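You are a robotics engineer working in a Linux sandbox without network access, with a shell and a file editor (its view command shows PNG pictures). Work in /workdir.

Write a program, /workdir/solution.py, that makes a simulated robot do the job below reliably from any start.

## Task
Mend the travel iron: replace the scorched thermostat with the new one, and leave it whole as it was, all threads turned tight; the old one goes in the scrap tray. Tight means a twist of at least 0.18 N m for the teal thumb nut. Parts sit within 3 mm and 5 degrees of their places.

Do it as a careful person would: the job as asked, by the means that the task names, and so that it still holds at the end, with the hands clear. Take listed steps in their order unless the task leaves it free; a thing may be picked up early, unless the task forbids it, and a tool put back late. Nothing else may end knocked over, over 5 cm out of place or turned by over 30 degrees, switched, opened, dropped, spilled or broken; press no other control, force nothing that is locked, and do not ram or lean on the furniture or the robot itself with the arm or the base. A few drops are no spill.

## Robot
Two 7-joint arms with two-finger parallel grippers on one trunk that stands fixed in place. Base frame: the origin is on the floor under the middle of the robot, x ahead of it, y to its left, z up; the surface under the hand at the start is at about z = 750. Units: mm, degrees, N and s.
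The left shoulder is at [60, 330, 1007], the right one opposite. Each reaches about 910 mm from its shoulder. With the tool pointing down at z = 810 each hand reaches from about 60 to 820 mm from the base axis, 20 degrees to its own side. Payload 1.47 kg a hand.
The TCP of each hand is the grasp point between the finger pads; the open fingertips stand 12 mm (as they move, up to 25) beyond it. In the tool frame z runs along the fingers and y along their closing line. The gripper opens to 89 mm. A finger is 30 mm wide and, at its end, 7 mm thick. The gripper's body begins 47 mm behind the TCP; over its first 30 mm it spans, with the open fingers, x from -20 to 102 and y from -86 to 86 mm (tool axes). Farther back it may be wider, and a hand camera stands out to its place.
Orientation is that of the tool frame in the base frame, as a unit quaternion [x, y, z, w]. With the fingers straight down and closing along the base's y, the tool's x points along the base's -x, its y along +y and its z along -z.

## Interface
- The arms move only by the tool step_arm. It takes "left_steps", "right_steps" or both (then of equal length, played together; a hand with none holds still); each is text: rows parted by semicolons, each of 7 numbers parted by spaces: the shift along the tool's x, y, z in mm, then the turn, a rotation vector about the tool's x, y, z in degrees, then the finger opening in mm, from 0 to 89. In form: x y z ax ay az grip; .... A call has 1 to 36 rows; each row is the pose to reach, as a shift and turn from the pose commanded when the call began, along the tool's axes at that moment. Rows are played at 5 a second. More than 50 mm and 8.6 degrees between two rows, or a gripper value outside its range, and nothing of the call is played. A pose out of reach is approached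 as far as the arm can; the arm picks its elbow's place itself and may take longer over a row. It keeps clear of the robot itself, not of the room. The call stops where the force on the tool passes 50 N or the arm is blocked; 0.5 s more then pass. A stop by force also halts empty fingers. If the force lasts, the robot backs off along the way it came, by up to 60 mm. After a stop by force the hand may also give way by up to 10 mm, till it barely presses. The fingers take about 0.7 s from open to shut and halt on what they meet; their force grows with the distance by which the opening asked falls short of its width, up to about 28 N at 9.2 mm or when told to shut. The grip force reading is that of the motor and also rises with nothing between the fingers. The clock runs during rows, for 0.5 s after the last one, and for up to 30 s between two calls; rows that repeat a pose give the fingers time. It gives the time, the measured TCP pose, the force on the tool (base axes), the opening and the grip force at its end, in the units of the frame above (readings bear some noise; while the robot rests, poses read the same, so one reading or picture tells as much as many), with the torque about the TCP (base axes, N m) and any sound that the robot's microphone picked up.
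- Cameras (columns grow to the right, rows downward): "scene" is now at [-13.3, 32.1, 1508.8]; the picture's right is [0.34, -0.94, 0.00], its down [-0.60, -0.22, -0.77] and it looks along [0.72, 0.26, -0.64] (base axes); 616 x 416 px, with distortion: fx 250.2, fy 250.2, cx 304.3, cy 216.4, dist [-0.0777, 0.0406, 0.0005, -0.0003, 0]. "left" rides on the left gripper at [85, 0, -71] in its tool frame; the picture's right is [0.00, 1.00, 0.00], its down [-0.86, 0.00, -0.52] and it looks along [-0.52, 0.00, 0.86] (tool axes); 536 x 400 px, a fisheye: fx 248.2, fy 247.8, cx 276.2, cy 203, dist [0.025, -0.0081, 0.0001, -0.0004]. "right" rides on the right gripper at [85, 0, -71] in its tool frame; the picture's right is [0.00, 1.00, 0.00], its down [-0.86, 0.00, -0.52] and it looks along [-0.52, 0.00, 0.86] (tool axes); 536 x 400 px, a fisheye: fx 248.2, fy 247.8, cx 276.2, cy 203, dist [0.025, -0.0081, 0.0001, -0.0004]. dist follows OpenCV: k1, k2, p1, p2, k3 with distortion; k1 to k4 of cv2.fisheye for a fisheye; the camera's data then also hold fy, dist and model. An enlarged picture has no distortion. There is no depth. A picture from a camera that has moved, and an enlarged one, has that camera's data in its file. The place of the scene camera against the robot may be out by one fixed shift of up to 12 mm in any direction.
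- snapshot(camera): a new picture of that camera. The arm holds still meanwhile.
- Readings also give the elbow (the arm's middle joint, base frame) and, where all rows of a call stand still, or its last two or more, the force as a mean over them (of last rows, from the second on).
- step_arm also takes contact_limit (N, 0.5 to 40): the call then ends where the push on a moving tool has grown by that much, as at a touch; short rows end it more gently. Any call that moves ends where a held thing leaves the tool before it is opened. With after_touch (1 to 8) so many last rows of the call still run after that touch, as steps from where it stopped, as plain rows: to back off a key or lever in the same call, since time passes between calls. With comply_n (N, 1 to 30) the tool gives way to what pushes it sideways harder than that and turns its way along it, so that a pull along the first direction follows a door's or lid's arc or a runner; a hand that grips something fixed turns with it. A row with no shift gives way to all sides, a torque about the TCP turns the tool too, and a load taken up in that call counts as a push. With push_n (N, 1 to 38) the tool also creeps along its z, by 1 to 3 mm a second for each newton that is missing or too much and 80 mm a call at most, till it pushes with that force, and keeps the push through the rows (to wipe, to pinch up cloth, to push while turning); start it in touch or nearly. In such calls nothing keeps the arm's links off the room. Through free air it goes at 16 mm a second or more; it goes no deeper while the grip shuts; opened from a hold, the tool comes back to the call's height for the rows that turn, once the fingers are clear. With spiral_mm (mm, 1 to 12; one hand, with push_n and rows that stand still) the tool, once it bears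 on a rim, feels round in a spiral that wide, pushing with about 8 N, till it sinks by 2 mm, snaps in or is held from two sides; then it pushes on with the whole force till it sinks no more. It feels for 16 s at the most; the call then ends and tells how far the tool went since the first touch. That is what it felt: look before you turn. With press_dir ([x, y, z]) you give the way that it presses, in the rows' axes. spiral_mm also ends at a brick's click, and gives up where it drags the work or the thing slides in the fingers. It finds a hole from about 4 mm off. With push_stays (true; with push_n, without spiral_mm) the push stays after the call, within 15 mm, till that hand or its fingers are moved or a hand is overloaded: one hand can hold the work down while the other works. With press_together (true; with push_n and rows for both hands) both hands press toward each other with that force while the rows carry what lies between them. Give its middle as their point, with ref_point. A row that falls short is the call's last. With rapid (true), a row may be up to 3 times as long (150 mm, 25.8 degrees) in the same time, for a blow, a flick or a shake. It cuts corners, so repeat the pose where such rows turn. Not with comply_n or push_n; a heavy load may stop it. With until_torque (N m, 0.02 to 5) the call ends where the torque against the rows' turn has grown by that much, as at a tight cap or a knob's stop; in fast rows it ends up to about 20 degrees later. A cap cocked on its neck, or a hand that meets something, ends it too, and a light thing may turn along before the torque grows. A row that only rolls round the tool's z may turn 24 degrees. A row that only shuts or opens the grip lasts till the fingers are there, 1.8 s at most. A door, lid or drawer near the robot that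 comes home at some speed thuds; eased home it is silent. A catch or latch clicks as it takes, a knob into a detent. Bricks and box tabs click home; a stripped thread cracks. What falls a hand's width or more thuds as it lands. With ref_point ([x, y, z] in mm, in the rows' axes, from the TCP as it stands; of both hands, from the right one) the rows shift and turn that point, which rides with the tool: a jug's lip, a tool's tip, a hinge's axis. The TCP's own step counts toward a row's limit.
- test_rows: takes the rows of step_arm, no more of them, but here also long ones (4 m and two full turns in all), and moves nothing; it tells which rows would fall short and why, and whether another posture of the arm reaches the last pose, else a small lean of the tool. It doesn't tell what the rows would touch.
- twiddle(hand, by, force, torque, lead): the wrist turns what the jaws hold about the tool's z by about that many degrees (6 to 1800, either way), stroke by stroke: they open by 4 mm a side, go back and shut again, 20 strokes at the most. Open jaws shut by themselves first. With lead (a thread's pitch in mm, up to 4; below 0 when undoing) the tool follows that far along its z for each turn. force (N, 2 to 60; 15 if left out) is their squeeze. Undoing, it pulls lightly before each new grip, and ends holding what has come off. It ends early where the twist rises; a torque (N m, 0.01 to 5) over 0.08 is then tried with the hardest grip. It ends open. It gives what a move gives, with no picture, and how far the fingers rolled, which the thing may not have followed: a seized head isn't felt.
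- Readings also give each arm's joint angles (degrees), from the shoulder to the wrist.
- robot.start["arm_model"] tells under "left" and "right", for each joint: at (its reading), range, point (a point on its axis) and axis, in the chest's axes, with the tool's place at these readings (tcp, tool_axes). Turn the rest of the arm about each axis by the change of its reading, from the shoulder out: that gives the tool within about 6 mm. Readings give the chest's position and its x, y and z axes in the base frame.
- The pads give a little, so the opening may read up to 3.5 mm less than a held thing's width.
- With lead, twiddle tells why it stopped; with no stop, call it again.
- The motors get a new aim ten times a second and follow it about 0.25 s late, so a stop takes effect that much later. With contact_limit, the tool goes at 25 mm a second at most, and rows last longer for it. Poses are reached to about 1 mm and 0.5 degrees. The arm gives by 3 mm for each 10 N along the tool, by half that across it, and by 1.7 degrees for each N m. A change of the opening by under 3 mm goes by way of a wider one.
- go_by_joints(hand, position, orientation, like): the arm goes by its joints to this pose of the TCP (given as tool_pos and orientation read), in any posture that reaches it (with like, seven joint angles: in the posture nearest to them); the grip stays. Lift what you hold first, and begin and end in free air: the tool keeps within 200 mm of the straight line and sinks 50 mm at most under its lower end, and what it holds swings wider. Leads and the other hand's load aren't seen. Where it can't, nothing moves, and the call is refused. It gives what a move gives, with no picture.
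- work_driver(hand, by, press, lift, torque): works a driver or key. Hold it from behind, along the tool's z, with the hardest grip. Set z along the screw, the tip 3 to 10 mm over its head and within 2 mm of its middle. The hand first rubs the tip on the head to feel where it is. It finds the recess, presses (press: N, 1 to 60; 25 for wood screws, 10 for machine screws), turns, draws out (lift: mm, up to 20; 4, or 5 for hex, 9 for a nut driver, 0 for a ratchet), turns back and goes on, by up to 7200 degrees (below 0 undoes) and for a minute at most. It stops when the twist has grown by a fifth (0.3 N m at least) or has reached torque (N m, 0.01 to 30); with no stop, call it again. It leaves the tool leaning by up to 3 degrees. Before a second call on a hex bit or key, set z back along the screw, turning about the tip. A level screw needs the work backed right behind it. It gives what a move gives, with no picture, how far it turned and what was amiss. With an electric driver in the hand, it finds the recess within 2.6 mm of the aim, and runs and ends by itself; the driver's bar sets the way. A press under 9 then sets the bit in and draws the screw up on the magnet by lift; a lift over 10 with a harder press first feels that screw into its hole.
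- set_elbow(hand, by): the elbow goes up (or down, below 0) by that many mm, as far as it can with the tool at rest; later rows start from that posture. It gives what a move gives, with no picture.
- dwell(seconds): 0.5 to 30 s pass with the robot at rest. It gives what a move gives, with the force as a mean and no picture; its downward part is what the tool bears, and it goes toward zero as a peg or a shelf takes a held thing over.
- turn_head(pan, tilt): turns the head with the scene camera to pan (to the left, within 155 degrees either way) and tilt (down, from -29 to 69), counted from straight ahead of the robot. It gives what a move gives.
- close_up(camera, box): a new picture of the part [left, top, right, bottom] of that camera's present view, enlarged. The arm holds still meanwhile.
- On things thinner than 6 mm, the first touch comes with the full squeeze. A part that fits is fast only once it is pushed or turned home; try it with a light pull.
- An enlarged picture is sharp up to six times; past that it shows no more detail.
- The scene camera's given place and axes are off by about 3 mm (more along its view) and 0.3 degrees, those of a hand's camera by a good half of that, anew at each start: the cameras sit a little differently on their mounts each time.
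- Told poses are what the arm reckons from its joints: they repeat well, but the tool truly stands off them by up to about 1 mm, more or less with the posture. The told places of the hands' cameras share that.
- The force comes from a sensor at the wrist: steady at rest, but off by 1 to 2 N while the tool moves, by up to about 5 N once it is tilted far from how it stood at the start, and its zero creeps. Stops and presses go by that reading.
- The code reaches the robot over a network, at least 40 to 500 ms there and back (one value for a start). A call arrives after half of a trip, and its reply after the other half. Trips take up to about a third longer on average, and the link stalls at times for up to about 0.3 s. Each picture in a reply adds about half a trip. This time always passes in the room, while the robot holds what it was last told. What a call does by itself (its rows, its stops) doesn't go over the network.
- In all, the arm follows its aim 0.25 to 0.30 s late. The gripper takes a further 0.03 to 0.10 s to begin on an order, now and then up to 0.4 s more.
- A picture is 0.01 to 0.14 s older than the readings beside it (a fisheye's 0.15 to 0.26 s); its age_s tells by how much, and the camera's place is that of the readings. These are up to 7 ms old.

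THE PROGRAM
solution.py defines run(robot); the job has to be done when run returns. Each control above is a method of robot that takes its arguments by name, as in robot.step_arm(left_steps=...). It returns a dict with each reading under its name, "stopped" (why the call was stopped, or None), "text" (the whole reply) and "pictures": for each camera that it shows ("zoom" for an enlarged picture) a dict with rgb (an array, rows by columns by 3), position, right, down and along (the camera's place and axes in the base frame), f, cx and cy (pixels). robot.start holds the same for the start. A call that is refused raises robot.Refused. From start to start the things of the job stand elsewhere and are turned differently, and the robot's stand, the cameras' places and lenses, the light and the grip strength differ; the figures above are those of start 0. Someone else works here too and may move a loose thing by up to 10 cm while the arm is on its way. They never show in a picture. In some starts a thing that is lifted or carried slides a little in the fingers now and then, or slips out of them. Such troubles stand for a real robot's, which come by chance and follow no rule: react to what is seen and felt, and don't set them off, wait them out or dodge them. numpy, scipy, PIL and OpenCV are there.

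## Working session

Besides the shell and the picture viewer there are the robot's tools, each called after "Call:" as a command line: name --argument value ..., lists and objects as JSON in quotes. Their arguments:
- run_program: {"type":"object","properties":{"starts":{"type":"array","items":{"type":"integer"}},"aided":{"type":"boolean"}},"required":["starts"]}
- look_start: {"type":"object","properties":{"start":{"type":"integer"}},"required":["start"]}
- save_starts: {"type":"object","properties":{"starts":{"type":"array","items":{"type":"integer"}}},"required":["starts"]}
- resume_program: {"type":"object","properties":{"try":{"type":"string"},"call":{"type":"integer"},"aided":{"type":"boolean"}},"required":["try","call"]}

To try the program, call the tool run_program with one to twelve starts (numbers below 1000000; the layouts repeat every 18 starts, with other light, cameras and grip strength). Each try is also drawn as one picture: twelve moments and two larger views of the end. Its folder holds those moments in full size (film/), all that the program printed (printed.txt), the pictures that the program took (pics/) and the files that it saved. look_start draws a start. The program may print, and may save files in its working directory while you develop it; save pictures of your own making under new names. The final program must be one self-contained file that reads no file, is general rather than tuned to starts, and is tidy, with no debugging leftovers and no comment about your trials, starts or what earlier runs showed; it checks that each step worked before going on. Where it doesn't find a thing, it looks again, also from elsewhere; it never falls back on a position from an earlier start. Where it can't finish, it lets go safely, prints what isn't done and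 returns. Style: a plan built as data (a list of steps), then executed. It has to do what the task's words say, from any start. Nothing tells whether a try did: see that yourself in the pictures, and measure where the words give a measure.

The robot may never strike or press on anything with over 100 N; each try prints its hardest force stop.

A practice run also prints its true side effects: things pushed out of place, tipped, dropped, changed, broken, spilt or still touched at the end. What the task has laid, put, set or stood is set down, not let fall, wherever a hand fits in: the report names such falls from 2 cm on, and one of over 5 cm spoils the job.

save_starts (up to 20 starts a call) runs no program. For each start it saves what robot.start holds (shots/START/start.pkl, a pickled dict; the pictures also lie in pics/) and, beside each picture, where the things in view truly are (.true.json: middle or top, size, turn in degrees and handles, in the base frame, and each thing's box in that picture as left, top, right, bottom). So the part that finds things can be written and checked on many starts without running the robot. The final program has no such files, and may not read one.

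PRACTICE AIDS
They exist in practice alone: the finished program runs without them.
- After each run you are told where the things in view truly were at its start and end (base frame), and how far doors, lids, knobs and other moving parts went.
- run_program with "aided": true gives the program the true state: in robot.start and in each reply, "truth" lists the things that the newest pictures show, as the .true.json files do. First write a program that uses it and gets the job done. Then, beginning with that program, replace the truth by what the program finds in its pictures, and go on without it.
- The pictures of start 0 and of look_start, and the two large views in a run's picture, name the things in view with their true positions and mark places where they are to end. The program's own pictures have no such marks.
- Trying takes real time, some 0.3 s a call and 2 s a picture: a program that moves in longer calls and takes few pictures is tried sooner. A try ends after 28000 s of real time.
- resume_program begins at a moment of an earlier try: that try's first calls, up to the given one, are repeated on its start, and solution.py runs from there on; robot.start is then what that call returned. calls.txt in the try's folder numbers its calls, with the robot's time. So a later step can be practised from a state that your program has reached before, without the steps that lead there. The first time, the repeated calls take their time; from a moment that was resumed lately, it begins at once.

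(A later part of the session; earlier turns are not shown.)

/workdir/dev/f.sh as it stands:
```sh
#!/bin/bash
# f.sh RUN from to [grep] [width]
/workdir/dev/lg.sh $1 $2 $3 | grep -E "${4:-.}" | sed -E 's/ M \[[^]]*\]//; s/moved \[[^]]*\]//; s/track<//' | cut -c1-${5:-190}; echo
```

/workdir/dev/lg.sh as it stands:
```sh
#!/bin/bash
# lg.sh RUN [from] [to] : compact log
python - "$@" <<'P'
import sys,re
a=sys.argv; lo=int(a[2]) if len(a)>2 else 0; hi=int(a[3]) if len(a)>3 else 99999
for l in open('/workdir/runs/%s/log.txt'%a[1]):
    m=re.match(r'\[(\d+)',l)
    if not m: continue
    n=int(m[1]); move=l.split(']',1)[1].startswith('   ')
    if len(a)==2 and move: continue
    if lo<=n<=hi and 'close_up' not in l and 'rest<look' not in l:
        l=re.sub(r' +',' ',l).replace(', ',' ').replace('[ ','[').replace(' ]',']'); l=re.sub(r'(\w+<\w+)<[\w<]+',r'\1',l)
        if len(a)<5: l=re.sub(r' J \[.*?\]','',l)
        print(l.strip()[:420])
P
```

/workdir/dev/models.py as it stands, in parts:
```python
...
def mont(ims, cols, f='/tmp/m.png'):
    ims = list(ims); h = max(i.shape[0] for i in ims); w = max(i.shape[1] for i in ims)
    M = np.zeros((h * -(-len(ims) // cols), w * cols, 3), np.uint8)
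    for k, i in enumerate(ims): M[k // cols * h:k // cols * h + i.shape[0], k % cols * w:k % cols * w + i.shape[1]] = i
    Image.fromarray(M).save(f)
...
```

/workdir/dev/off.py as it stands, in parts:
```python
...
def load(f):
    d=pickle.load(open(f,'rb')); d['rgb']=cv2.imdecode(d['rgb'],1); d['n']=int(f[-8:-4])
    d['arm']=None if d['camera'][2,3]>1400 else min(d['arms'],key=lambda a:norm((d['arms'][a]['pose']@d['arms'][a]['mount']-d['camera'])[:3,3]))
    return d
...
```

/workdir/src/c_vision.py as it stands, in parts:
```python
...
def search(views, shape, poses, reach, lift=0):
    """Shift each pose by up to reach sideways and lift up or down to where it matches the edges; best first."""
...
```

View /workdir/runs/024_start108/film.png

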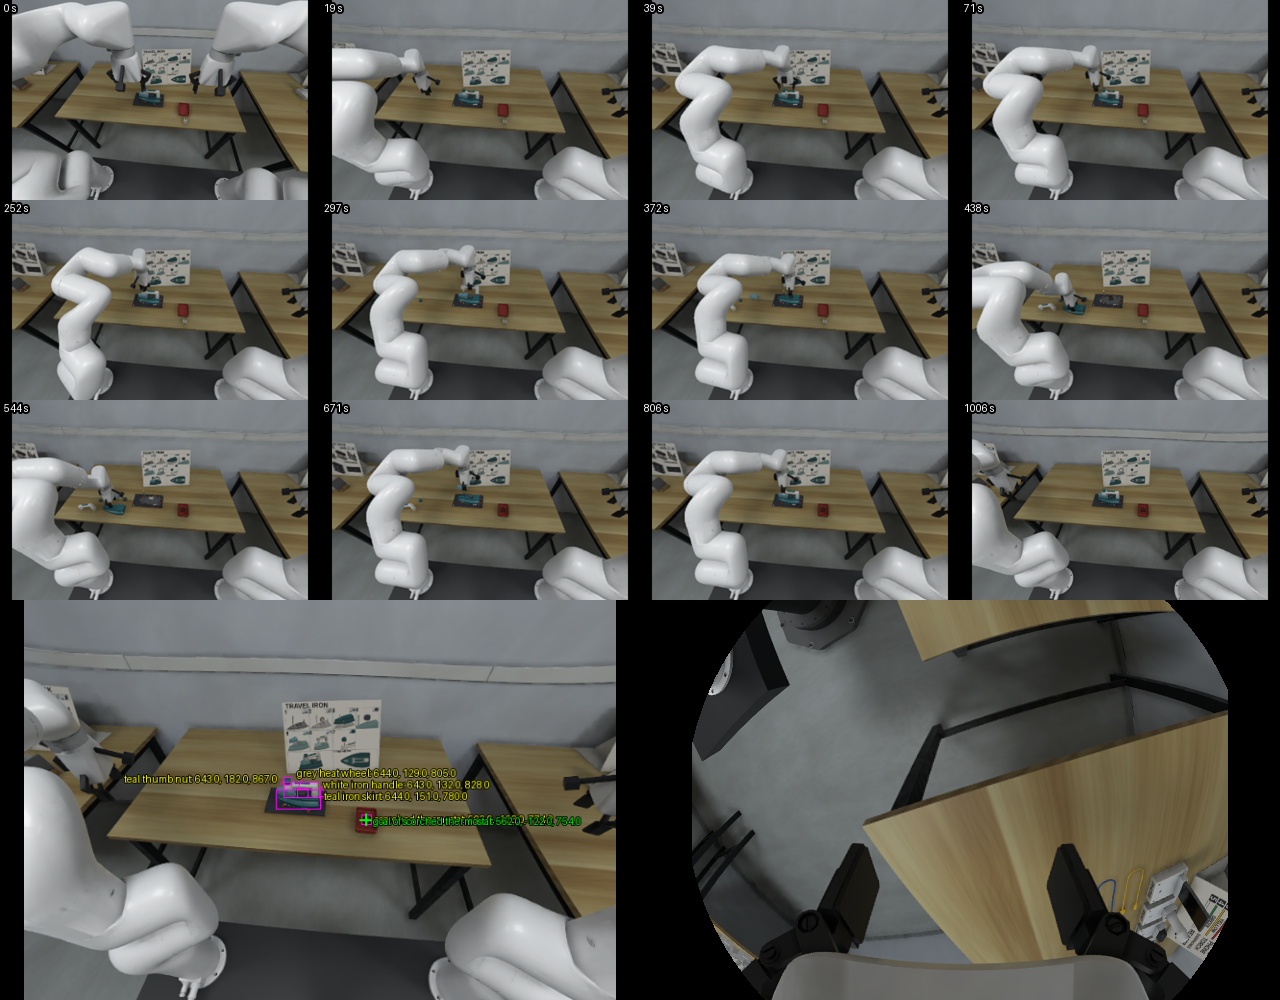

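```bash
cd /workdir && cat > dev/last.py <<'E'
import sys,glob,json
from PIL import Image,ImageDraw
rs=sorted(glob.glob('/workdir/runs/%s_*'%sys.argv[1])); out=Image.new('RGB',(4*380,3*380))
for k,r in enumerate(rs):
    fs=sorted(glob.glob(r+'/pics/*_zoom.json'),key=lambda f:int(f.split('/')[-1].split('_')[0]))
    f=[f for f in fs if json.load(open(f))['position'][2]<1200][-1]
    im=Image.open(f[:-4]+'png').convert('RGB'); im.thumbnail((378,378)); ImageDraw.Draw(im).text((4,4),r.split('/')[-1],fill='red')
    out.paste(im,(k%4*380,k//4*380))
out.save('/tmp/last.png')
E
python dev/last.py 024; for r in runs/024_*; do echo $r $(grep twiddle $r/calls.txt | awk '{print $1}' | tr '\n' ' '); done; for s in 38 43 41 62; do grep "twiddle<screw" runs/023_start$s/log.txt | tail -3 | sed -E 's/J \[[^]]*\]//; s/\{[^}]*\}//' | cut -c1-520; echo; done
```

```text
runs/024_start100 51 52 53 406 408 410 412 414 416 418 420
runs/024_start101 48 49 50 380 382 384 386 388 390 392 394
runs/024_start102 51 52 53 445 447 449 451 453 455 457 459
runs/024_start103 49 50 51 520 522 524 526 528 530 532 534
runs/024_start104 49 50 51 399 401 403 405 407 409 411 413
runs/024_start105 50 51 52 417 419 421 423 425 427 429 431
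runs/024_start106 51 52 53 480 482 484 486 488 490 492 494
runs/024_start107 86 87 88 669 671 673 675 677 679 681 683
runs/024_start108 52 53 54 396 398 400 402 404 406 408 410
runs/024_start109 52 53 54 481 483 485 487 489 491 493 495
runs/024_start110 51 52 53 401 403 405 407 409 411 413 415
runs/024_start111 52 53 54 486 488 490 492 494 496 498 500
[451 1071]   twiddle<screw<insert<bring l [693.0, 233.7, 885.6] yaw 90.3 lean 0.7 F [-0.1, -0.1, 0.2] M [0.03, -0.02, 0.0] w 39.2 g 0.0    ['fingers rolled: 360.0', 'strokes: 4']
[453 1097]   twiddle<screw<insert<bring l [693.6, 233.4, 886.5] yaw 149.4 lean 0.2 F [-0.3, -0.2, 0.1] M [0.03, -0.04, 0.0] w 39.2 g 0.0   STOP ['fingers rolled: 93.0', 'strokes: 4', 'stopped: the twist at the wrist rose to the torque asked for']
[455 1112]   twiddle<screw<insert<bring l [692.9, 233.8, 886.8] yaw 82.6 lean 0.5 F [-0.4, -0.1, 0.1] M [0.01, -0.05, 0.0] w 39.2 g 0.0   STOP ['fingers rolled: 1.0', 'strokes: 2', 'stopped: the twist at the wrist rose to the torque asked for']

[466 1119]   twiddle<screw<insert<bring l [593.1, 230.6, 885.9] yaw 94.1 lean 0.4 F [0.4, -0.3, 0.4] M [0.05, 0.04, -0.02] w 38.8 g 0.1    ['fingers rolled: 360.0', 'strokes: 4']
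[468 1136]   twiddle<screw<insert<bring l [593.4, 230.8, 886.5] yaw 0.9 lean 0.3 F [0.4, -0.5, 0.4] M [0.08, 0.03, -0.03] w 38.8 g 0.0   STOP ['fingers rolled: 63.0', 'strokes: 3', 'stopped: the twist at the wrist rose to the torque asked for']
[470 1152]   twiddle<screw<insert<bring l [593.6, 231.5, 887.2] yaw 82.9 lean 0.3 F [0.3, -0.4, 0.4] M [0.07, 0.02, -0.03] w 39.2 g 0.1   STOP ['fingers rolled: 1.0', 'strokes: 2', 'stopped: the twist at the wrist rose to the torque asked for']

[415 977]   twiddle<screw<insert<bring l [592.9, 233.4, 885.9] yaw 92.4 lean 0.9 F [0.4, 0.0, -0.4] M [-0.05, 0.03, -0.03] w 39.3 g 0.1    ['fingers rolled: 360.0', 'strokes: 4']
[417 995]   twiddle<screw<insert<bring l [593.4, 231.5, 886.5] yaw 89.8 lean 0.3 F [0.2, 0.3, 0.0] M [-0.09, 0.0, -0.01] w 39.6 g 0.0   STOP ['fingers rolled: 53.0', 'strokes: 2', 'stopped: the twist at the wrist rose to the torque asked for']
[419 1008]   twiddle<screw<insert<bring l [593.0, 233.0, 888.1] yaw 80.3 lean 0.3 F [0.6, -0.3, -0.2] M [-0.01, 0.06, -0.02] w 38.7 g 0.0   STOP ['fingers rolled: 1.0', 'strokes: 2', 'stopped: the twist at the wrist rose to the torque asked for']

[478 1096]   twiddle<screw<insert<bring l [693.5, 181.2, 886.4] yaw 91.0 lean 0.5 F [-0.9, 0.0, 0.1] M [0.0, -0.11, -0.01] w 39.5 g 0.1    ['fingers rolled: 360.0', 'strokes: 4']
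[480 1114]   twiddle<screw<insert<bring l [693.1, 181.6, 886.5] yaw 85.9 lean 0.1 F [-1.0, 0.1, 0.1] M [-0.02, -0.13, -0.01] w 39.9 g 0.1   STOP ['fingers rolled: 47.0', 'strokes: 2', 'stopped: the twist at the wrist rose to the torque asked for']
[482 1127]   twiddle<screw<insert<bring l [693.8, 183.5, 886.3] yaw 80.6 lean 0.0 F [-1.0, 0.0, 0.0] M [-0.01, -0.12, -0.01] w 39.2 g 0.0   STOP ['fingers rolled: 2.0', 'strokes: 2', 'stopped: the twist at the wrist rose to the torque asked for']
```

View /tmp/last.png

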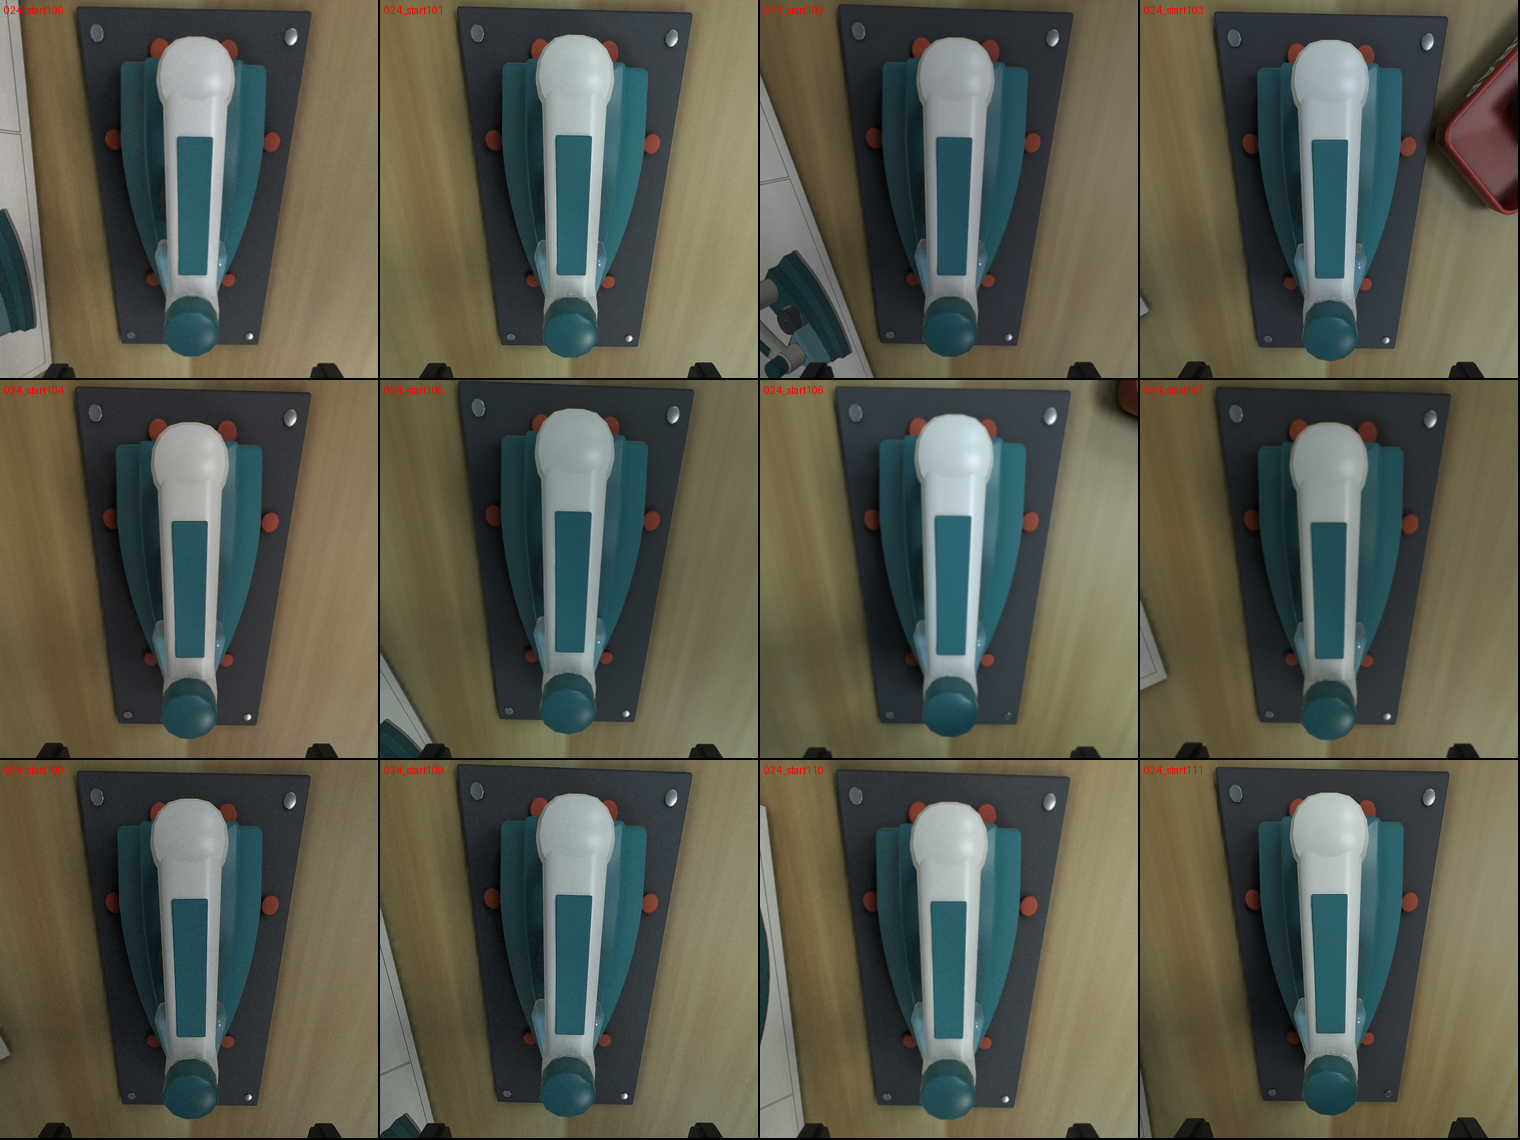

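```bash
cd /workdir && python - <<'E'
import glob,re
for f in sorted(glob.glob('runs/01[39]_*/log.txt')+glob.glob('runs/02[03]_*/log.txt')):
    step=None; prev=[]
    for l in open(f):
        if ' STEP ' in l: step=l.split('STEP')[1].strip()
        if 'MISHAP' in l and re.search('slip|left the tool|slid|not in the fingers',l):
            print(f.split('/')[1],l.split(']')[0],step,'|',l.split('MISHAP')[1].strip()[:60])
E
ls runs/024_start107/pics | grep png | tr '\n' ' ' | sed 's/_zoom.png//g'; echo; cat runs/024_start107/printed.txt | cut -c1-100
```

```text
013_start12 [352 668 11 put on the heat wheel | ('the left arm stopped on its way: stopped in row 7 (left ha
013_start12 [420 755 12 put on the water tank | ('the left arm stopped on its way: stopped in row 8 (left ha
013_start14 [60 244 2 unscrew the thumb nut | ('the thumb nut slipped out of the fingers',)
013_start16 [141 365 5 take off the heat wheel | ('the heat wheel slipped out of the fingers',)
019_start25 [80 305 3 take off the handle | ('the left arm stopped on its way: stopped in row 20 (left h
019_start25 [410 846 12 put on the water tank | ('the left arm stopped on its way: stopped in row 12 (left h
019_start28 [92 328 3 take off the handle | ('the handle slipped out of the fingers',)
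019_start28 [298 676 10 put on the skirt | ('the skirt slipped out of the fingers',)
019_start28 [406 862 12 put on the water tank | ('the left arm stopped on its way: stopped in row 20 (left h
019_start29 [158 408 6 take off the skirt | ('the skirt slipped out of the fingers',)
019_start29 [391 784 13 put on the handle | ('the left arm stopped on its way: stopped in row 18 (left h
020_start30 [57 263 2 unscrew the thumb nut | ('the left arm stopped on its way: stopped in row 1 (left ha
020_start30 [436 870 10 put on the skirt | ('the left arm stopped on its way: stopped in row 11 (left h
020_start30 [547 1042 12 put on the water tank | ('the left arm stopped on its way: stopped in row 12 (left h
020_start32 [120 362 4 take off the water tank | ('the water tank slipped out of the fingers',)
020_start32 [416 834 12 put on the water tank | ('the left arm stopped on its way: stopped in row 7 (left ha
020_start33 [167 425 6 take off the skirt | ('the skirt slipped out of the fingers',)
020_start44 [60 257 2 unscrew the thumb nut | ('the left arm stopped on its way: stopped in row 7 (left ha
020_start44 [452 809 13 put on the handle | ('the left arm stopped on its way: stopped in row 9 (left ha
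023_start36 [246 550 10 put on the skirt | ('the skirt slipped out of the fingers',)
023_start42 [288 573 10 put on the skirt | ('the left arm stopped on its way: stopped in row 15 (left h
000_left.png 000_right.png 000_scene.png 005_scene.png 006 007 008 015 018 022 028 033 038 044 045 046 048 055 060 065 072 078 084 090 099 112 117 127 132 144 151 158 165 173 185 186 187 188 189 195 199 204 211 217 228 234 241 246 254 259 266 271 279 289 290 291 292 293 294 295 302 306 310 317 323 336 341 350 351 352 353 354 355 356 361 366 370 377 382 391 392 393 394 395 396 397 402 408 412 419 425 432 437 446 453 460 465 468 478 484 490 497 503 511 517 528 532 543 545 551 558 562 567 577 579 584 592 597 608 610 615 622 628 633 637 646 648 654 661 668 679 681 686 697 702 711 737 739 743 748 749 
Trying again: the left arm stopped on its way: stopped in row 20 (left hand): the held thing left th
Trying again: the skirt slipped out of the fingers.
Trying again: the skirt slipped out of the fingers.
Trying again: the skirt is not where it should be.
The iron is mended.
```

```bash
cd /workdir && dev/f.sh 023_start36 238 247 . 260; dev/f.sh 023_start42 280 289 . 260
```

```text
[239 538] FIT refresh skirt q 0.88 tint 0.92 n 1/1 mid [530.41 410.78 768.28] yaw 89.8 tilt 0.0  ERR [1.41 -0.22 0.28] yaw -90.0 tilt 0
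[240 540] go<settle l [530.9 397.0 843.6] yaw 89.8 lean 0.3 F [0.4 0.3 0.1] w 67.6 g 0.2
[241 540] rest<settle l [530.8 397.0 843.6] yaw 89.8 lean 0.3 F [0.3 0.3 0.2] w 67.6 g 0.1
[242 544] feel<grasp l [530.2 397.0 795.0] yaw 89.8 lean 0.3 F [0.3 0.4 0.2] w 67.6 g 0.1 {'contact_limit': 6}
[243 545] grip<grasp l [530.6 397.0 795.5] yaw 89.7 lean 0.1 F [0.0 0.2 0.1] w 54.3 g 27.5
[244 549] feel<pick l [530.2 397.3 843.7] yaw 89.7 lean 0.2 F [0.6 0.3 -0.2] w 49.6 g 2.1 {'contact_limit': 15}
[246 550] MISHAP ('the skirt slipped out of the fingers',)
[247 551] rest<let_go l [530.4 397.3 843.8] yaw 89.7 lean 0.2 F [0.4 0.4 -0.2] w 0.0 g 22.5

[280 558] FIT refresh skirt q 0.86 tint 0.91 n 1/1 mid [530. 359.91 766.65] yaw 89.8 tilt 0.0  ERR [-0. -0.09 -1.35] yaw -90.0 tilt 0
[281 559] go<settle l [529.5 346.2 842.4] yaw 89.6 lean 0.4 F [0.5 0.0 0.0] w 68.3 g 0.0
[282 560] rest<settle l [529.5 346.2 842.3] yaw 89.6 lean 0.3 F [0.3 0.0 0.0] w 68.3 g 0.0
[283 563] feel<grasp l [530.1 346.0 794.2] yaw 89.6 lean 0.3 F [0.3 -0.1 0.0] w 68.3 g 0.1 {'contact_limit': 6}
[284 564] grip<grasp l [530.0 345.9 794.2] yaw 89.6 lean 0.3 F [0.2 0.0 0.0] w 54.5 g 27.4
[285 568] feel<pick l [530.4 346.3 841.8] yaw 89.6 lean 0.4 F [0.2 -0.2 -0.7] w 54.5 g 27.9 {'contact_limit': 15}
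[287 568] FIT check_hold skirt q 0.94 tint 1.00 n 1/1 mid [530.09 360.37 813.93] yaw 89.9 tilt 0.2  ERR [0.09 -0.63 -1.07] yaw -90.0 tilt 0
[287 568] FIT check_hold<pick skirt q 0.92 tint 1.00 n 1/1 mid [530.1 360.4 813.9] yaw 89.8 tilt 0.0  ERR [0.1 -0.6 -1.1] yaw -90.0 tilt 0
[287 568] WAY skirt [[530 346 842] [534 287 842] [538 227 842] [561 176 871] [602 132 933] [642 88 933] [642 88 933]] spare 67 cpu 0.0
[288 573] go<travel l [546.6 193.5 845.2] yaw 90.0 lean 0.5 F [0.0 0.5 1.7] w 0.0 g 22.8 STOP ['stopped in row 15 (left hand): the held thing left the tool; the commanded pose is now the measured one']
[288 573] MISHAP ('the left arm stopped on its way: stopped in row 15 (left hand): the held thing left the tool; the commanded pose is now the measured one',)
[289 573] rest<let_go l [545.1 194.2 844.0] yaw 90.0 lean 0.3 F [0.3 0.0 -0.1] w 0.0 g 22.1
```

```bash
cd /workdir && python - <<'E'
from PIL import Image,ImageDraw
import json
ns=[165,173,195,199,204,211,217,228,234,241,246,254,259,266,271,279,302,306,310,317,323,336,341,361,366,370,377,382,402,408,412,419,425,432,437]
out=Image.new('RGB',(7*220,5*220))
for k,n in enumerate(ns):
    im=Image.open('runs/024_start107/pics/%03d_zoom.png'%n).convert('RGB'); im.thumbnail((218,218)); ImageDraw.Draw(im).text((4,4),str(n),fill='red'); out.paste(im,(k%7*220,k//7*220))
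out.save('/tmp/m.png')
E
```

```text
(no output)
```

View /tmp/m.png

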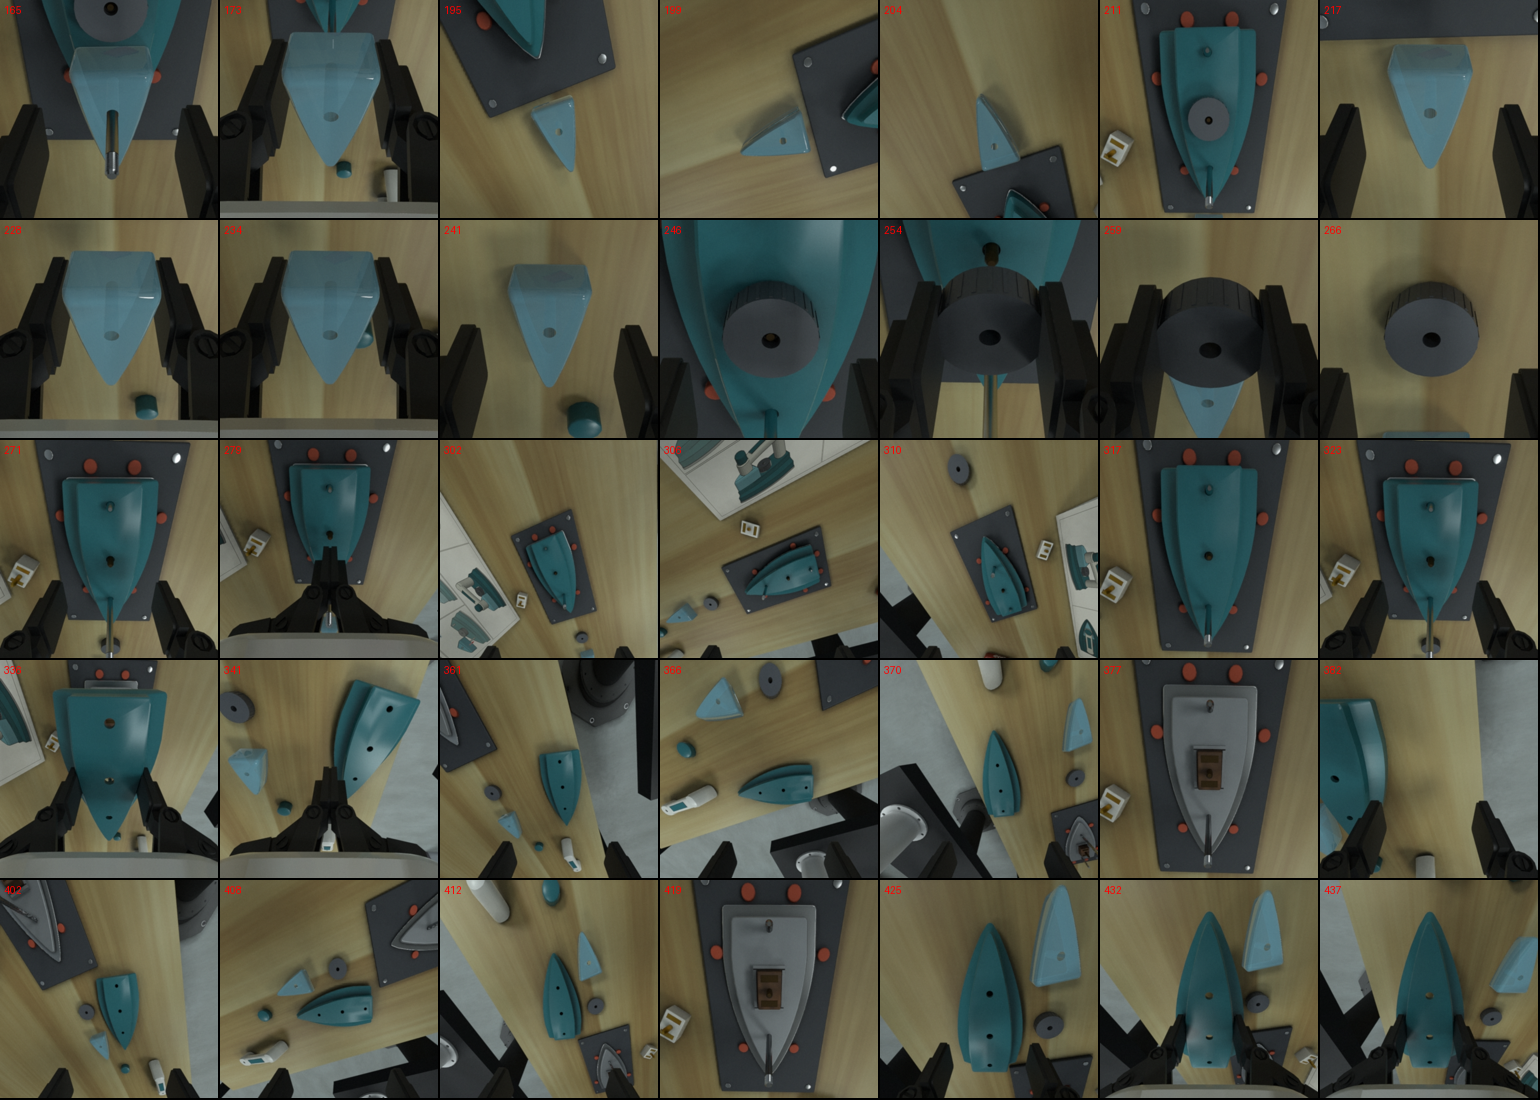

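```bash
cd /workdir && md5sum solution.py /tmp/final_v1.py
```

```text
9bedfd585e03c556b64a26ac69f64c63  solution.py
9bedfd585e03c556b64a26ac69f64c63  /tmp/final_v1.py
```

Call:
run_program --starts '[112,113,114,115,116,117,118,119,120,121,122,123]'

```text
start 112: the program ran to its end; ended at 2279 s after 1049 calls; force stops 0; side effects: none; picture: runs/025_start112/film.png
truly, at the start (base frame, mm): new thermostat middle [698.0, -103.0, 770.0], turned -28.0 degrees; teal iron skirt middle [693.0, 152.0, 780.0], turned -90.0 degrees; grey heat wheel middle [693.0, 130.0, 805.0], turned -90.0 degrees; blue water tank middle [693.0, 193.0, 814.0], turned -90.0 degrees; white iron handle middle [693.0, 133.0, 828.0], turned -90.0 degrees; teal thumb nut middle [693.0, 182.0, 867.0], turned -90.0 degrees; scrap tray top [586.0, -123.0, 754.0], turned -120.0 degrees; scrap tray middle [586.0, -123.0, 762.0], turned -120.0 degrees
truly, at the end (base frame, mm): teal iron skirt middle [693.0, 154.0, 780.0], turned -91.0 degrees; grey heat wheel middle [693.0, 133.0, 805.0], turned -90.0 degrees; blue water tank middle [694.0, 196.0, 814.0], turned -91.0 degrees; white iron handle middle [693.0, 136.0, 828.0], turned -90.0 degrees; teal thumb nut middle [811.0, 120.0, 763.0], turned 149.0 degrees; scorched thermostat middle [586.0, -124.0, 774.0], turned -30.0 degrees; scrap tray top [586.0, -123.0, 754.0], turned -120.0 degrees
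Trying again: the nut did not get tight.
Trying again: no hand can take the thumb nut to its place.
Trying again: no hand can take the thumb nut to its place.
Stopped: the thumb nut is not to be found. Not done: screw on the thumb nut; leave the iron where it stood; look over the table; see that the scorched thermostat is still in the tray; take the hands away.

start 113: the program ran to its end; ended at 1126 s after 457 calls; force stops 0; side effects: none; picture: runs/025_start113/film.png
truly, at the start (base frame, mm): new thermostat middle [426.0, 11.0, 770.0], turned 41.0 degrees; teal iron skirt middle [593.0, 202.0, 780.0], turned -90.0 degrees; grey heat wheel middle [593.0, 180.0, 805.0], turned -90.0 degrees; blue water tank middle [593.0, 243.0, 814.0], turned -90.0 degrees; white iron handle middle [593.0, 183.0, 828.0], turned -90.0 degrees; teal thumb nut middle [593.0, 232.0, 867.0], turned -90.0 degrees; scrap tray top [529.0, -90.0, 754.0], turned 99.0 degrees; scrap tray middle [529.0, -90.0, 762.0], turned 99.0 degrees; iron soleplate middle [593.0, 202.0, 813.0], turned -90.0 degrees
truly, at the end (base frame, mm): new thermostat middle [594.0, 179.0, 790.0], turned 91.0 degrees; teal iron skirt middle [593.0, 201.0, 780.0], turned -89.0 degrees; grey heat wheel middle [594.0, 179.0, 805.0], turned -89.0 degrees; blue water tank middle [593.0, 242.0, 814.0], turned -89.0 degrees; white iron handle middle [593.0, 182.0, 828.0], turned -89.0 degrees; teal thumb nut middle [593.0, 231.0, 867.0], turned 9.0 degrees; scorched thermostat middle [530.0, -91.0, 774.0], turned -81.0 degrees; scrap tray top [529.0, -90.0, 754.0], turned 99.0 degrees
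The iron is mended.

start 114: the program ran to its end; ended at 1154 s after 499 calls; force stops 0; side effects: none; picture: runs/025_start114/film.png
truly, at the start (base frame, mm): new thermostat middle [624.0, -52.0, 770.0], turned 168.0 degrees; teal iron skirt middle [643.0, 102.0, 780.0], turned -90.0 degrees; grey heat wheel middle [643.0, 80.0, 805.0], turned -90.0 degrees; blue water tank middle [643.0, 143.0, 814.0], turned -90.0 degrees; white iron handle middle [643.0, 83.0, 828.0], turned -90.0 degrees; teal thumb nut middle [643.0, 132.0, 867.0], turned -90.0 degrees; scrap tray top [650.0, -153.0, 754.0], turned 93.0 degrees; scrap tray middle [650.0, -153.0, 762.0], turned 93.0 degrees; iron soleplate middle [643.0, 102.0, 813.0], turned -90.0 degrees
truly, at the end (base frame, mm): new thermostat middle [643.0, 80.0, 790.0], turned 89.0 degrees; teal iron skirt middle [644.0, 103.0, 780.0], turned -91.0 degrees; grey heat wheel middle [644.0, 80.0, 805.0], turned -90.0 degrees; blue water tank middle [644.0, 143.0, 814.0], turned -90.0 degrees; white iron handle middle [643.0, 83.0, 828.0], turned -90.0 degrees; teal thumb nut middle [643.0, 132.0, 867.0], turned 48.0 degrees; scorched thermostat middle [651.0, -153.0, 774.0], turned -88.0 degrees; scrap tray top [650.0, -153.0, 754.0], turned 93.0 degrees
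The iron is mended.

start 115: the program ran to its end; ended at 1043 s after 496 calls; force stops 0; side effects: none; picture: runs/025_start115/film.png
truly, at the start (base frame, mm): new thermostat middle [618.0, 34.0, 770.0], turned -56.0 degrees; teal iron skirt middle [593.0, 202.0, 780.0], turned -90.0 degrees; grey heat wheel middle [593.0, 180.0, 805.0], turned -90.0 degrees; blue water tank middle [593.0, 243.0, 814.0], turned -90.0 degrees; white iron handle middle [593.0, 183.0, 828.0], turned -90.0 degrees; teal thumb nut middle [593.0, 232.0, 867.0], turned -90.0 degrees; scrap tray top [713.0, -50.0, 754.0], turned -90.0 degrees; iron soleplate middle [593.0, 202.0, 813.0], turned -90.0 degrees
truly, at the end (base frame, mm): new thermostat middle [594.0, 180.0, 790.0], turned -89.0 degrees; teal iron skirt middle [593.0, 203.0, 780.0], turned -89.0 degrees; grey heat wheel middle [594.0, 181.0, 805.0], turned -89.0 degrees; blue water tank middle [592.0, 243.0, 814.0], turned -88.0 degrees; white iron handle middle [593.0, 183.0, 828.0], turned -89.0 degrees; teal thumb nut middle [593.0, 232.0, 867.0], turned 48.0 degrees; scorched thermostat middle [714.0, -65.0, 774.0], turned -90.0 degrees; scrap tray top [713.0, -50.0, 754.0], turned -90.0 degrees
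The iron is mended.

start 116: the program ran to its end; ended at 1034 s after 507 calls; force stops 0; side effects: none; picture: runs/025_start116/film.png
truly, at the start (base frame, mm): new thermostat middle [665.0, -35.0, 770.0], turned 41.0 degrees; teal iron skirt middle [693.0, 152.0, 780.0], turned -90.0 degrees; grey heat wheel middle [693.0, 130.0, 805.0], turned -90.0 degrees; blue water tank middle [693.0, 193.0, 814.0], turned -90.0 degrees; white iron handle middle [693.0, 133.0, 828.0], turned -90.0 degrees; teal thumb nut middle [693.0, 182.0, 867.0], turned -90.0 degrees; scrap tray top [813.0, -100.0, 754.0], turned -90.0 degrees
truly, at the end (base frame, mm): new thermostat middle [694.0, 129.0, 790.0], turned 90.0 degrees; teal iron skirt middle [693.0, 152.0, 780.0], turned -90.0 degrees; grey heat wheel middle [694.0, 129.0, 805.0], turned -90.0 degrees; blue water tank middle [693.0, 193.0, 814.0], turned -90.0 degrees; white iron handle middle [693.0, 132.0, 828.0], turned -90.0 degrees; teal thumb nut middle [693.0, 181.0, 867.0], turned 37.0 degrees; scorched thermostat middle [810.0, -116.0, 774.0], turned 0.0 degrees; scrap tray top [813.0, -100.0, 754.0], turned -90.0 degrees
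The iron is mended.

start 117: the program ran to its end; ended at 1238 s after 528 calls; force stops 0; side effects: none; picture: runs/025_start117/film.png
truly, at the start (base frame, mm): new thermostat middle [552.0, -85.0, 770.0], turned 171.0 degrees; teal iron skirt middle [693.0, 102.0, 780.0], turned -90.0 degrees; grey heat wheel middle [693.0, 80.0, 805.0], turned -90.0 degrees; white iron handle middle [693.0, 83.0, 828.0], turned -90.0 degrees; teal thumb nut middle [693.0, 132.0, 867.0], turned -90.0 degrees; scrap tray top [813.0, -150.0, 754.0], turned -90.0 degrees
truly, at the end (base frame, mm): new thermostat middle [694.0, 81.0, 790.0], turned 91.0 degrees; teal iron skirt middle [693.0, 103.0, 780.0], turned -89.0 degrees; grey heat wheel middle [694.0, 80.0, 805.0], turned -89.0 degrees; blue water tank middle [692.0, 144.0, 814.0], turned -89.0 degrees; white iron handle middle [693.0, 84.0, 828.0], turned -89.0 degrees; teal thumb nut middle [693.0, 133.0, 867.0], turned 50.0 degrees; scorched thermostat middle [814.0, -150.0, 774.0], turned -1.0 degrees; scrap tray top [813.0, -150.0, 754.0], turned -90.0 degrees
The iron is mended.

start 118: the program ran to its end; ended at 1143 s after 509 calls; force stops 0; side effects: none; picture: runs/025_start118/film.png
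truly, at the start (base frame, mm): new thermostat middle [435.0, -146.0, 770.0], turned -148.0 degrees; teal iron skirt middle [543.0, 52.0, 780.0], turned -90.0 degrees; grey heat wheel middle [543.0, 30.0, 805.0], turned -90.0 degrees; blue water tank middle [543.0, 93.0, 814.0], turned -90.0 degrees; white iron handle middle [543.0, 33.0, 828.0], turned -90.0 degrees; teal thumb nut middle [543.0, 82.0, 867.0], turned -90.0 degrees; scrap tray top [484.0, -244.0, 754.0], turned -93.0 degrees; scrap tray middle [484.0, -244.0, 762.0], turned -93.0 degrees; iron soleplate middle [543.0, 52.0, 813.0], turned -90.0 degrees; leaflet middle [749.0, -17.0, 883.0], turned -99.0 degrees
truly, at the end (base frame, mm): new thermostat middle [544.0, 30.0, 790.0], turned -89.0 degrees; teal iron skirt middle [543.0, 53.0, 780.0], turned -89.0 degrees; grey heat wheel middle [544.0, 30.0, 805.0], turned -88.0 degrees; blue water tank middle [542.0, 93.0, 814.0], turned -89.0 degrees; white iron handle middle [543.0, 33.0, 828.0], turned -89.0 degrees; teal thumb nut middle [542.0, 83.0, 867.0], turned 37.0 degrees; scorched thermostat middle [485.0, -230.0, 774.0], turned -94.0 degrees; scrap tray top [484.0, -244.0, 754.0], turned -93.0 degrees
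Trying again: the skirt is not where it should be.
Trying again: the left arm stopped on its way: stopped in row 15 (left hand): the held thing left the tool; the commanded pose is now the measured one.
The iron is mended.

start 119: the program ran to its end; ended at 993 s after 424 calls; force stops 0; side effects: none; picture: runs/025_start119/film.png
truly, at the start (base frame, mm): new thermostat middle [520.0, 46.0, 770.0], turned -131.0 degrees; teal iron skirt middle [643.0, 202.0, 780.0], turned -90.0 degrees; grey heat wheel middle [643.0, 180.0, 805.0], turned -90.0 degrees; blue water tank middle [643.0, 243.0, 814.0], turned -90.0 degrees; white iron handle middle [643.0, 183.0, 828.0], turned -90.0 degrees; teal thumb nut middle [643.0, 232.0, 867.0], turned -90.0 degrees; scrap tray top [661.0, -16.0, 754.0], turned -9.0 degrees
truly, at the end (base frame, mm): new thermostat middle [644.0, 179.0, 790.0], turned -89.0 degrees; teal iron skirt middle [644.0, 202.0, 780.0], turned -89.0 degrees; grey heat wheel middle [644.0, 179.0, 805.0], turned -89.0 degrees; blue water tank middle [643.0, 243.0, 814.0], turned -89.0 degrees; white iron handle middle [644.0, 183.0, 828.0], turned -89.0 degrees; teal thumb nut middle [643.0, 232.0, 867.0], turned 41.0 degrees; scorched thermostat middle [662.0, -17.0, 774.0], turned -99.0 degrees; scrap tray top [661.0, -16.0, 754.0], turned -9.0 degrees
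The iron is mended.

start 120: the program ran to its end; ended at 1278 s after 646 calls; force stops 0; side effects: none; picture: runs/025_start120/film.png
truly, at the start (base frame, mm): new thermostat middle [655.0, -86.0, 770.0], turned 107.0 degrees; teal iron skirt middle [643.0, 102.0, 780.0], turned -90.0 degrees; grey heat wheel middle [643.0, 80.0, 805.0], turned -90.0 degrees; blue water tank middle [643.0, 143.0, 814.0], turned -90.0 degrees; white iron handle middle [643.0, 83.0, 828.0], turned -90.0 degrees; teal thumb nut middle [643.0, 132.0, 867.0], turned -90.0 degrees; scrap tray top [578.0, -189.0, 754.0], turned -129.0 degrees; scrap tray middle [578.0, -189.0, 762.0], turned -129.0 degrees; iron soleplate middle [643.0, 102.0, 813.0], turned -90.0 degrees
truly, at the end (base frame, mm): new thermostat middle [643.0, 81.0, 790.0], turned 90.0 degrees; teal iron skirt middle [644.0, 103.0, 781.0], turned -90.0 degrees; grey heat wheel middle [643.0, 81.0, 805.0], turned -97.0 degrees; blue water tank middle [706.0, 363.0, 766.0], turned -93.0 degrees; white iron handle middle [521.0, 570.0, 767.0], turned -90.0 degrees; teal thumb nut middle [610.0, 499.0, 759.0], turned 90.0 degrees; scorched thermostat middle [577.0, -190.0, 774.0], turned -39.0 degrees; scrap tray top [578.0, -189.0, 754.0], turned -129.0 degrees
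Trying again: the left arm stopped on its way: stopped in row 20 (left hand): the held thing left the tool; the commanded pose is now the measured one.
Trying again: the water tank is not where it should be.
Trying again: no hand can take the water tank to its place.
Trying again: no hand can take the water tank to its place.
Trying again: no hand can take the water tank to its place.
Trying again: no hand can take the water tank to its place.
Trying again: no hand can take the water tank to its place.
Trying again: no hand can take the water tank to its place.
Trying again: no hand can take the water tank to its place.
Stopped: it went wrong too often. Not done: put on the water tank; put on the handle; screw on the thumb nut; leave the iron where it stood; look over the table; see that the scorched thermostat is still in the tray; take the hands away.

start 121: the program ran to its end; ended at 1126 s after 519 calls; force stops 0; side effects: none; picture: runs/025_start121/film.png
truly, at the start (base frame, mm): new thermostat middle [518.0, -228.0, 770.0], turned 135.0 degrees; teal iron skirt middle [693.0, 52.0, 780.0], turned -90.0 degrees; grey heat wheel middle [693.0, 30.0, 805.0], turned -90.0 degrees; blue water tank middle [693.0, 93.0, 814.0], turned -90.0 degrees; white iron handle middle [693.0, 33.0, 828.0], turned -90.0 degrees; teal thumb nut middle [693.0, 82.0, 867.0], turned -90.0 degrees; scrap tray top [559.0, -22.0, 754.0], turned 50.0 degrees; scrap tray middle [559.0, -22.0, 762.0], turned 50.0 degrees; iron soleplate middle [693.0, 52.0, 813.0], turned -90.0 degrees
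truly, at the end (base frame, mm): new thermostat middle [694.0, 30.0, 790.0], turned 90.0 degrees; teal iron skirt middle [694.0, 52.0, 780.0], turned -90.0 degrees; grey heat wheel middle [694.0, 30.0, 805.0], turned -89.0 degrees; blue water tank middle [693.0, 93.0, 814.0], turned -89.0 degrees; white iron handle middle [693.0, 33.0, 828.0], turned -90.0 degrees; teal thumb nut middle [693.0, 81.0, 867.0], turned 41.0 degrees; scorched thermostat middle [559.0, -22.0, 774.0], turned -40.0 degrees; scrap tray top [559.0, -22.0, 754.0], turned 50.0 degrees
The iron is mended.

start 122: the program ran to its end; ended at 1023 s after 485 calls; force stops 0; side effects: none; picture: runs/025_start122/film.png
truly, at the start (base frame, mm): new thermostat middle [516.0, -154.0, 770.0], turned 113.0 degrees; teal iron skirt middle [543.0, 202.0, 780.0], turned -90.0 degrees; grey heat wheel middle [543.0, 180.0, 805.0], turned -90.0 degrees; blue water tank middle [543.0, 243.0, 814.0], turned -90.0 degrees; white iron handle middle [543.0, 183.0, 828.0], turned -90.0 degrees; teal thumb nut middle [543.0, 232.0, 867.0], turned -90.0 degrees; scrap tray top [663.0, -50.0, 754.0], turned -90.0 degrees; iron soleplate middle [543.0, 202.0, 813.0], turned -90.0 degrees
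truly, at the end (base frame, mm): new thermostat middle [543.0, 179.0, 790.0], turned 90.0 degrees; teal iron skirt middle [543.0, 201.0, 780.0], turned -90.0 degrees; grey heat wheel middle [543.0, 178.0, 805.0], turned -90.0 degrees; blue water tank middle [543.0, 242.0, 814.0], turned -90.0 degrees; white iron handle middle [542.0, 182.0, 828.0], turned -90.0 degrees; teal thumb nut middle [543.0, 231.0, 867.0], turned 34.0 degrees; scorched thermostat middle [664.0, -36.0, 774.0], turned -90.0 degrees; scrap tray top [663.0, -50.0, 754.0], turned -90.0 degrees
The iron is mended.

start 123: the program ran to its end; ended at 1066 s after 478 calls; force stops 0; side effects: none; picture: runs/025_start123/film.png
truly, at the start (base frame, mm): new thermostat middle [543.0, -115.0, 770.0], turned -48.0 degrees; teal iron skirt middle [543.0, 52.0, 780.0], turned -90.0 degrees; grey heat wheel middle [543.0, 30.0, 805.0], turned -90.0 degrees; blue water tank middle [543.0, 93.0, 814.0], turned -90.0 degrees; white iron handle middle [543.0, 33.0, 828.0], turned -90.0 degrees; teal thumb nut middle [543.0, 82.0, 867.0], turned -90.0 degrees; scrap tray top [663.0, -200.0, 754.0], turned -90.0 degrees; iron soleplate middle [543.0, 52.0, 813.0], turned -90.0 degrees
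truly, at the end (base frame, mm): new thermostat middle [544.0, 30.0, 790.0], turned -90.0 degrees; teal iron skirt middle [544.0, 52.0, 780.0], turned -91.0 degrees; grey heat wheel middle [544.0, 30.0, 805.0], turned -89.0 degrees; blue water tank middle [544.0, 93.0, 814.0], turned -91.0 degrees; white iron handle middle [544.0, 33.0, 828.0], turned -90.0 degrees; teal thumb nut middle [544.0, 82.0, 867.0], turned 38.0 degrees; scorched thermostat middle [664.0, -200.0, 774.0], turned -90.0 degrees; scrap tray top [663.0, -200.0, 754.0], turned -90.0 degrees
The iron is mended.
```

```bash
cd /workdir; cat > dev/mont.py <<'E'
import sys,glob,json
from PIL import Image,ImageDraw
# mont.py RUN from to [size] [hand]
run,a,b=sys.argv[1],int(sys.argv[2]),int(sys.argv[3]); S=int(sys.argv[4]) if len(sys.argv)>4 else 220
num=lambda f:int(f.split('/')[-1].split('_')[0])
fs=[f for f in sorted(glob.glob('/workdir/runs/%s/pics/*_zoom.png'%run),key=num) if a<=num(f)<=b]
if len(sys.argv)>5: fs=[f for f in fs if json.load(open(f[:-3]+'json'))['position'][2]<1300]
W=1540//S; out=Image.new('RGB',(W*S,-(-len(fs)//W)*S))
for k,f in enumerate(fs):
    im=Image.open(f).convert('RGB'); im.thumbnail((S-2,S-2)); ImageDraw.Draw(im).text((4,4),str(num(f)),fill='red'); out.paste(im,(k%W*S,k//W*S))
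out.save('/tmp/m.png')
E
ls runs/025_start112/pics | grep png | sed 's/_zoom.png//g' | sort -n | tr '\n' ' '; echo; grep -n twiddle runs/025_start112/calls.txt | cut -d: -f2 | tr '\n' ';'; echo; ls runs/025_start120/pics | grep png | sed 's/_zoom.png//g' | sort -n | tr '\n' ' '
```

```text
000_left.png 000_right.png 000_scene.png 005_scene.png 006 007 008 015 018 022 028 033 037 043 044 045 047 055 069 075 082 088 098 104 112 119 127 133 140 146 153 159 166 171 182 187 199 204 212 217 220 228 234 244 247 250 254 258 263 269 276 281 288 301 308 312 326 328 333 344 349 361 363 368 378 383 394 396 402 411 416 428 430 436 443 449 455 465 467 472 483 489 494 535 536 537 543 547 552 558 563 567 573 578 583 587 594 600 606 612 622 623 624 630 634 639 645 649 654 659 663 667 673 679 684 690 696 702 708 714 725 726 727 733 737 741 747 752 756 762 766 770 777 782 787 793 798 803 808 814 819 824 831 836 845 854 859 863 867 877 887 895 903 911 920 925 930 936 941 945 951 956 960 965 969 973 979 984 988 994 998 1002 1008 1013 1017 1023 1028 1033 1039 1044 1049 1056 1060 1065 1071 1076 1080 1086 1091 1095 
50 140.3 s twiddle;51 213.8 s twiddle;52 244.8 s twiddle;460 881.8 s twiddle;462 887.4 s twiddle;464 891.0 s twiddle;466 951.3 s twiddle;468 980.2 s twiddle;470 1018.6 s twiddle;472 1072.6 s twiddle;474 1103.4 s twiddle;476 1150.2 s twiddle;478 1195.5 s twiddle;480 1225.6 s twiddle;482 1254.2 s twiddle;
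000_left.png 000_right.png 000_scene.png 005_scene.png 006 007 008 015 018 022 028 033 039 045 047 048 049 058 072 078 088 093 105 112 119 126 134 147 148 149 150 151 156 160 165 171 178 185 189 197 202 210 215 222 228 236 242 249 258 261 264 268 272 276 283 292 297 301 308 319 330 338 342 359 361 366 373 378 390 392 397 405 410 423 425 430 440 441 442 443 444 449 454 459 466 476 477 478 479 480 485 490 495 502 512 513 514 515 516 521 526 532 538 548 549 550 551 552 557 563 568 574 584 585 586 587 588 593 599 604 610 620 621 622 623 624 629 635 640 646 656 657 658 659 660 665 670 676 682 
```

```bash
cd /workdir && python dev/mont.py 025_start112 465 615 256 && cp /tmp/m.png /tmp/m1.png && python dev/mont.py 025_start120 423 540 256 hand && cp /tmp/m.png /tmp/m2.png; sed -n 445,505p runs/025_start112/calls.txt | tr '\n' ';'
```

```text
445 842.7 s step_arm;446 843.6 s step_arm;447 843.8 s close_up;448 849.0 s step_arm;449 852.5 s step_arm;450 853.4 s step_arm;451 854.3 s step_arm;452 854.5 s close_up;453 855.7 s step_arm;454 856.6 s step_arm;455 858.6 s step_arm;456 859.6 s step_arm;457 859.8 s close_up;458 860.9 s step_arm;459 862.3 s step_arm;460 881.8 s twiddle;461 885.1 s step_arm;462 887.4 s twiddle;463 888.8 s step_arm;464 891.0 s twiddle;465 892.1 s step_arm;466 951.3 s twiddle;467 952.5 s step_arm;468 980.2 s twiddle;469 981.1 s step_arm;470 1018.6 s twiddle;471 1019.5 s step_arm;472 1072.6 s twiddle;473 1076.1 s step_arm;474 1103.4 s twiddle;475 1104.3 s step_arm;476 1150.2 s twiddle;477 1151.3 s step_arm;478 1195.5 s twiddle;479 1198.0 s step_arm;480 1225.6 s twiddle;481 1226.6 s step_arm;482 1254.2 s twiddle;483 1255.2 s step_arm;484 1256.1 s step_arm;485 1257.0 s step_arm;486 1259.7 s step_arm;487 1260.6 s step_arm;488 1261.6 s step_arm;489 1266.4 s step_arm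;490 1267.7 s step_arm;491 1269.0 s step_arm;492 1270.6 s go_by_joints;493 1270.8 s close_up;494 1271.2 s close_up;495 1271.5 s close_up;496 1276.5 s step_arm;497 1277.6 s step_arm;498 1278.7 s step_arm;499 1280.2 s step_arm;500 1281.1 s step_arm;501 1281.3 s close_up;502 1284.8 s step_arm;503 1285.7 s step_arm;504 1286.6 s step_arm;505 1286.8 s close_up;
```

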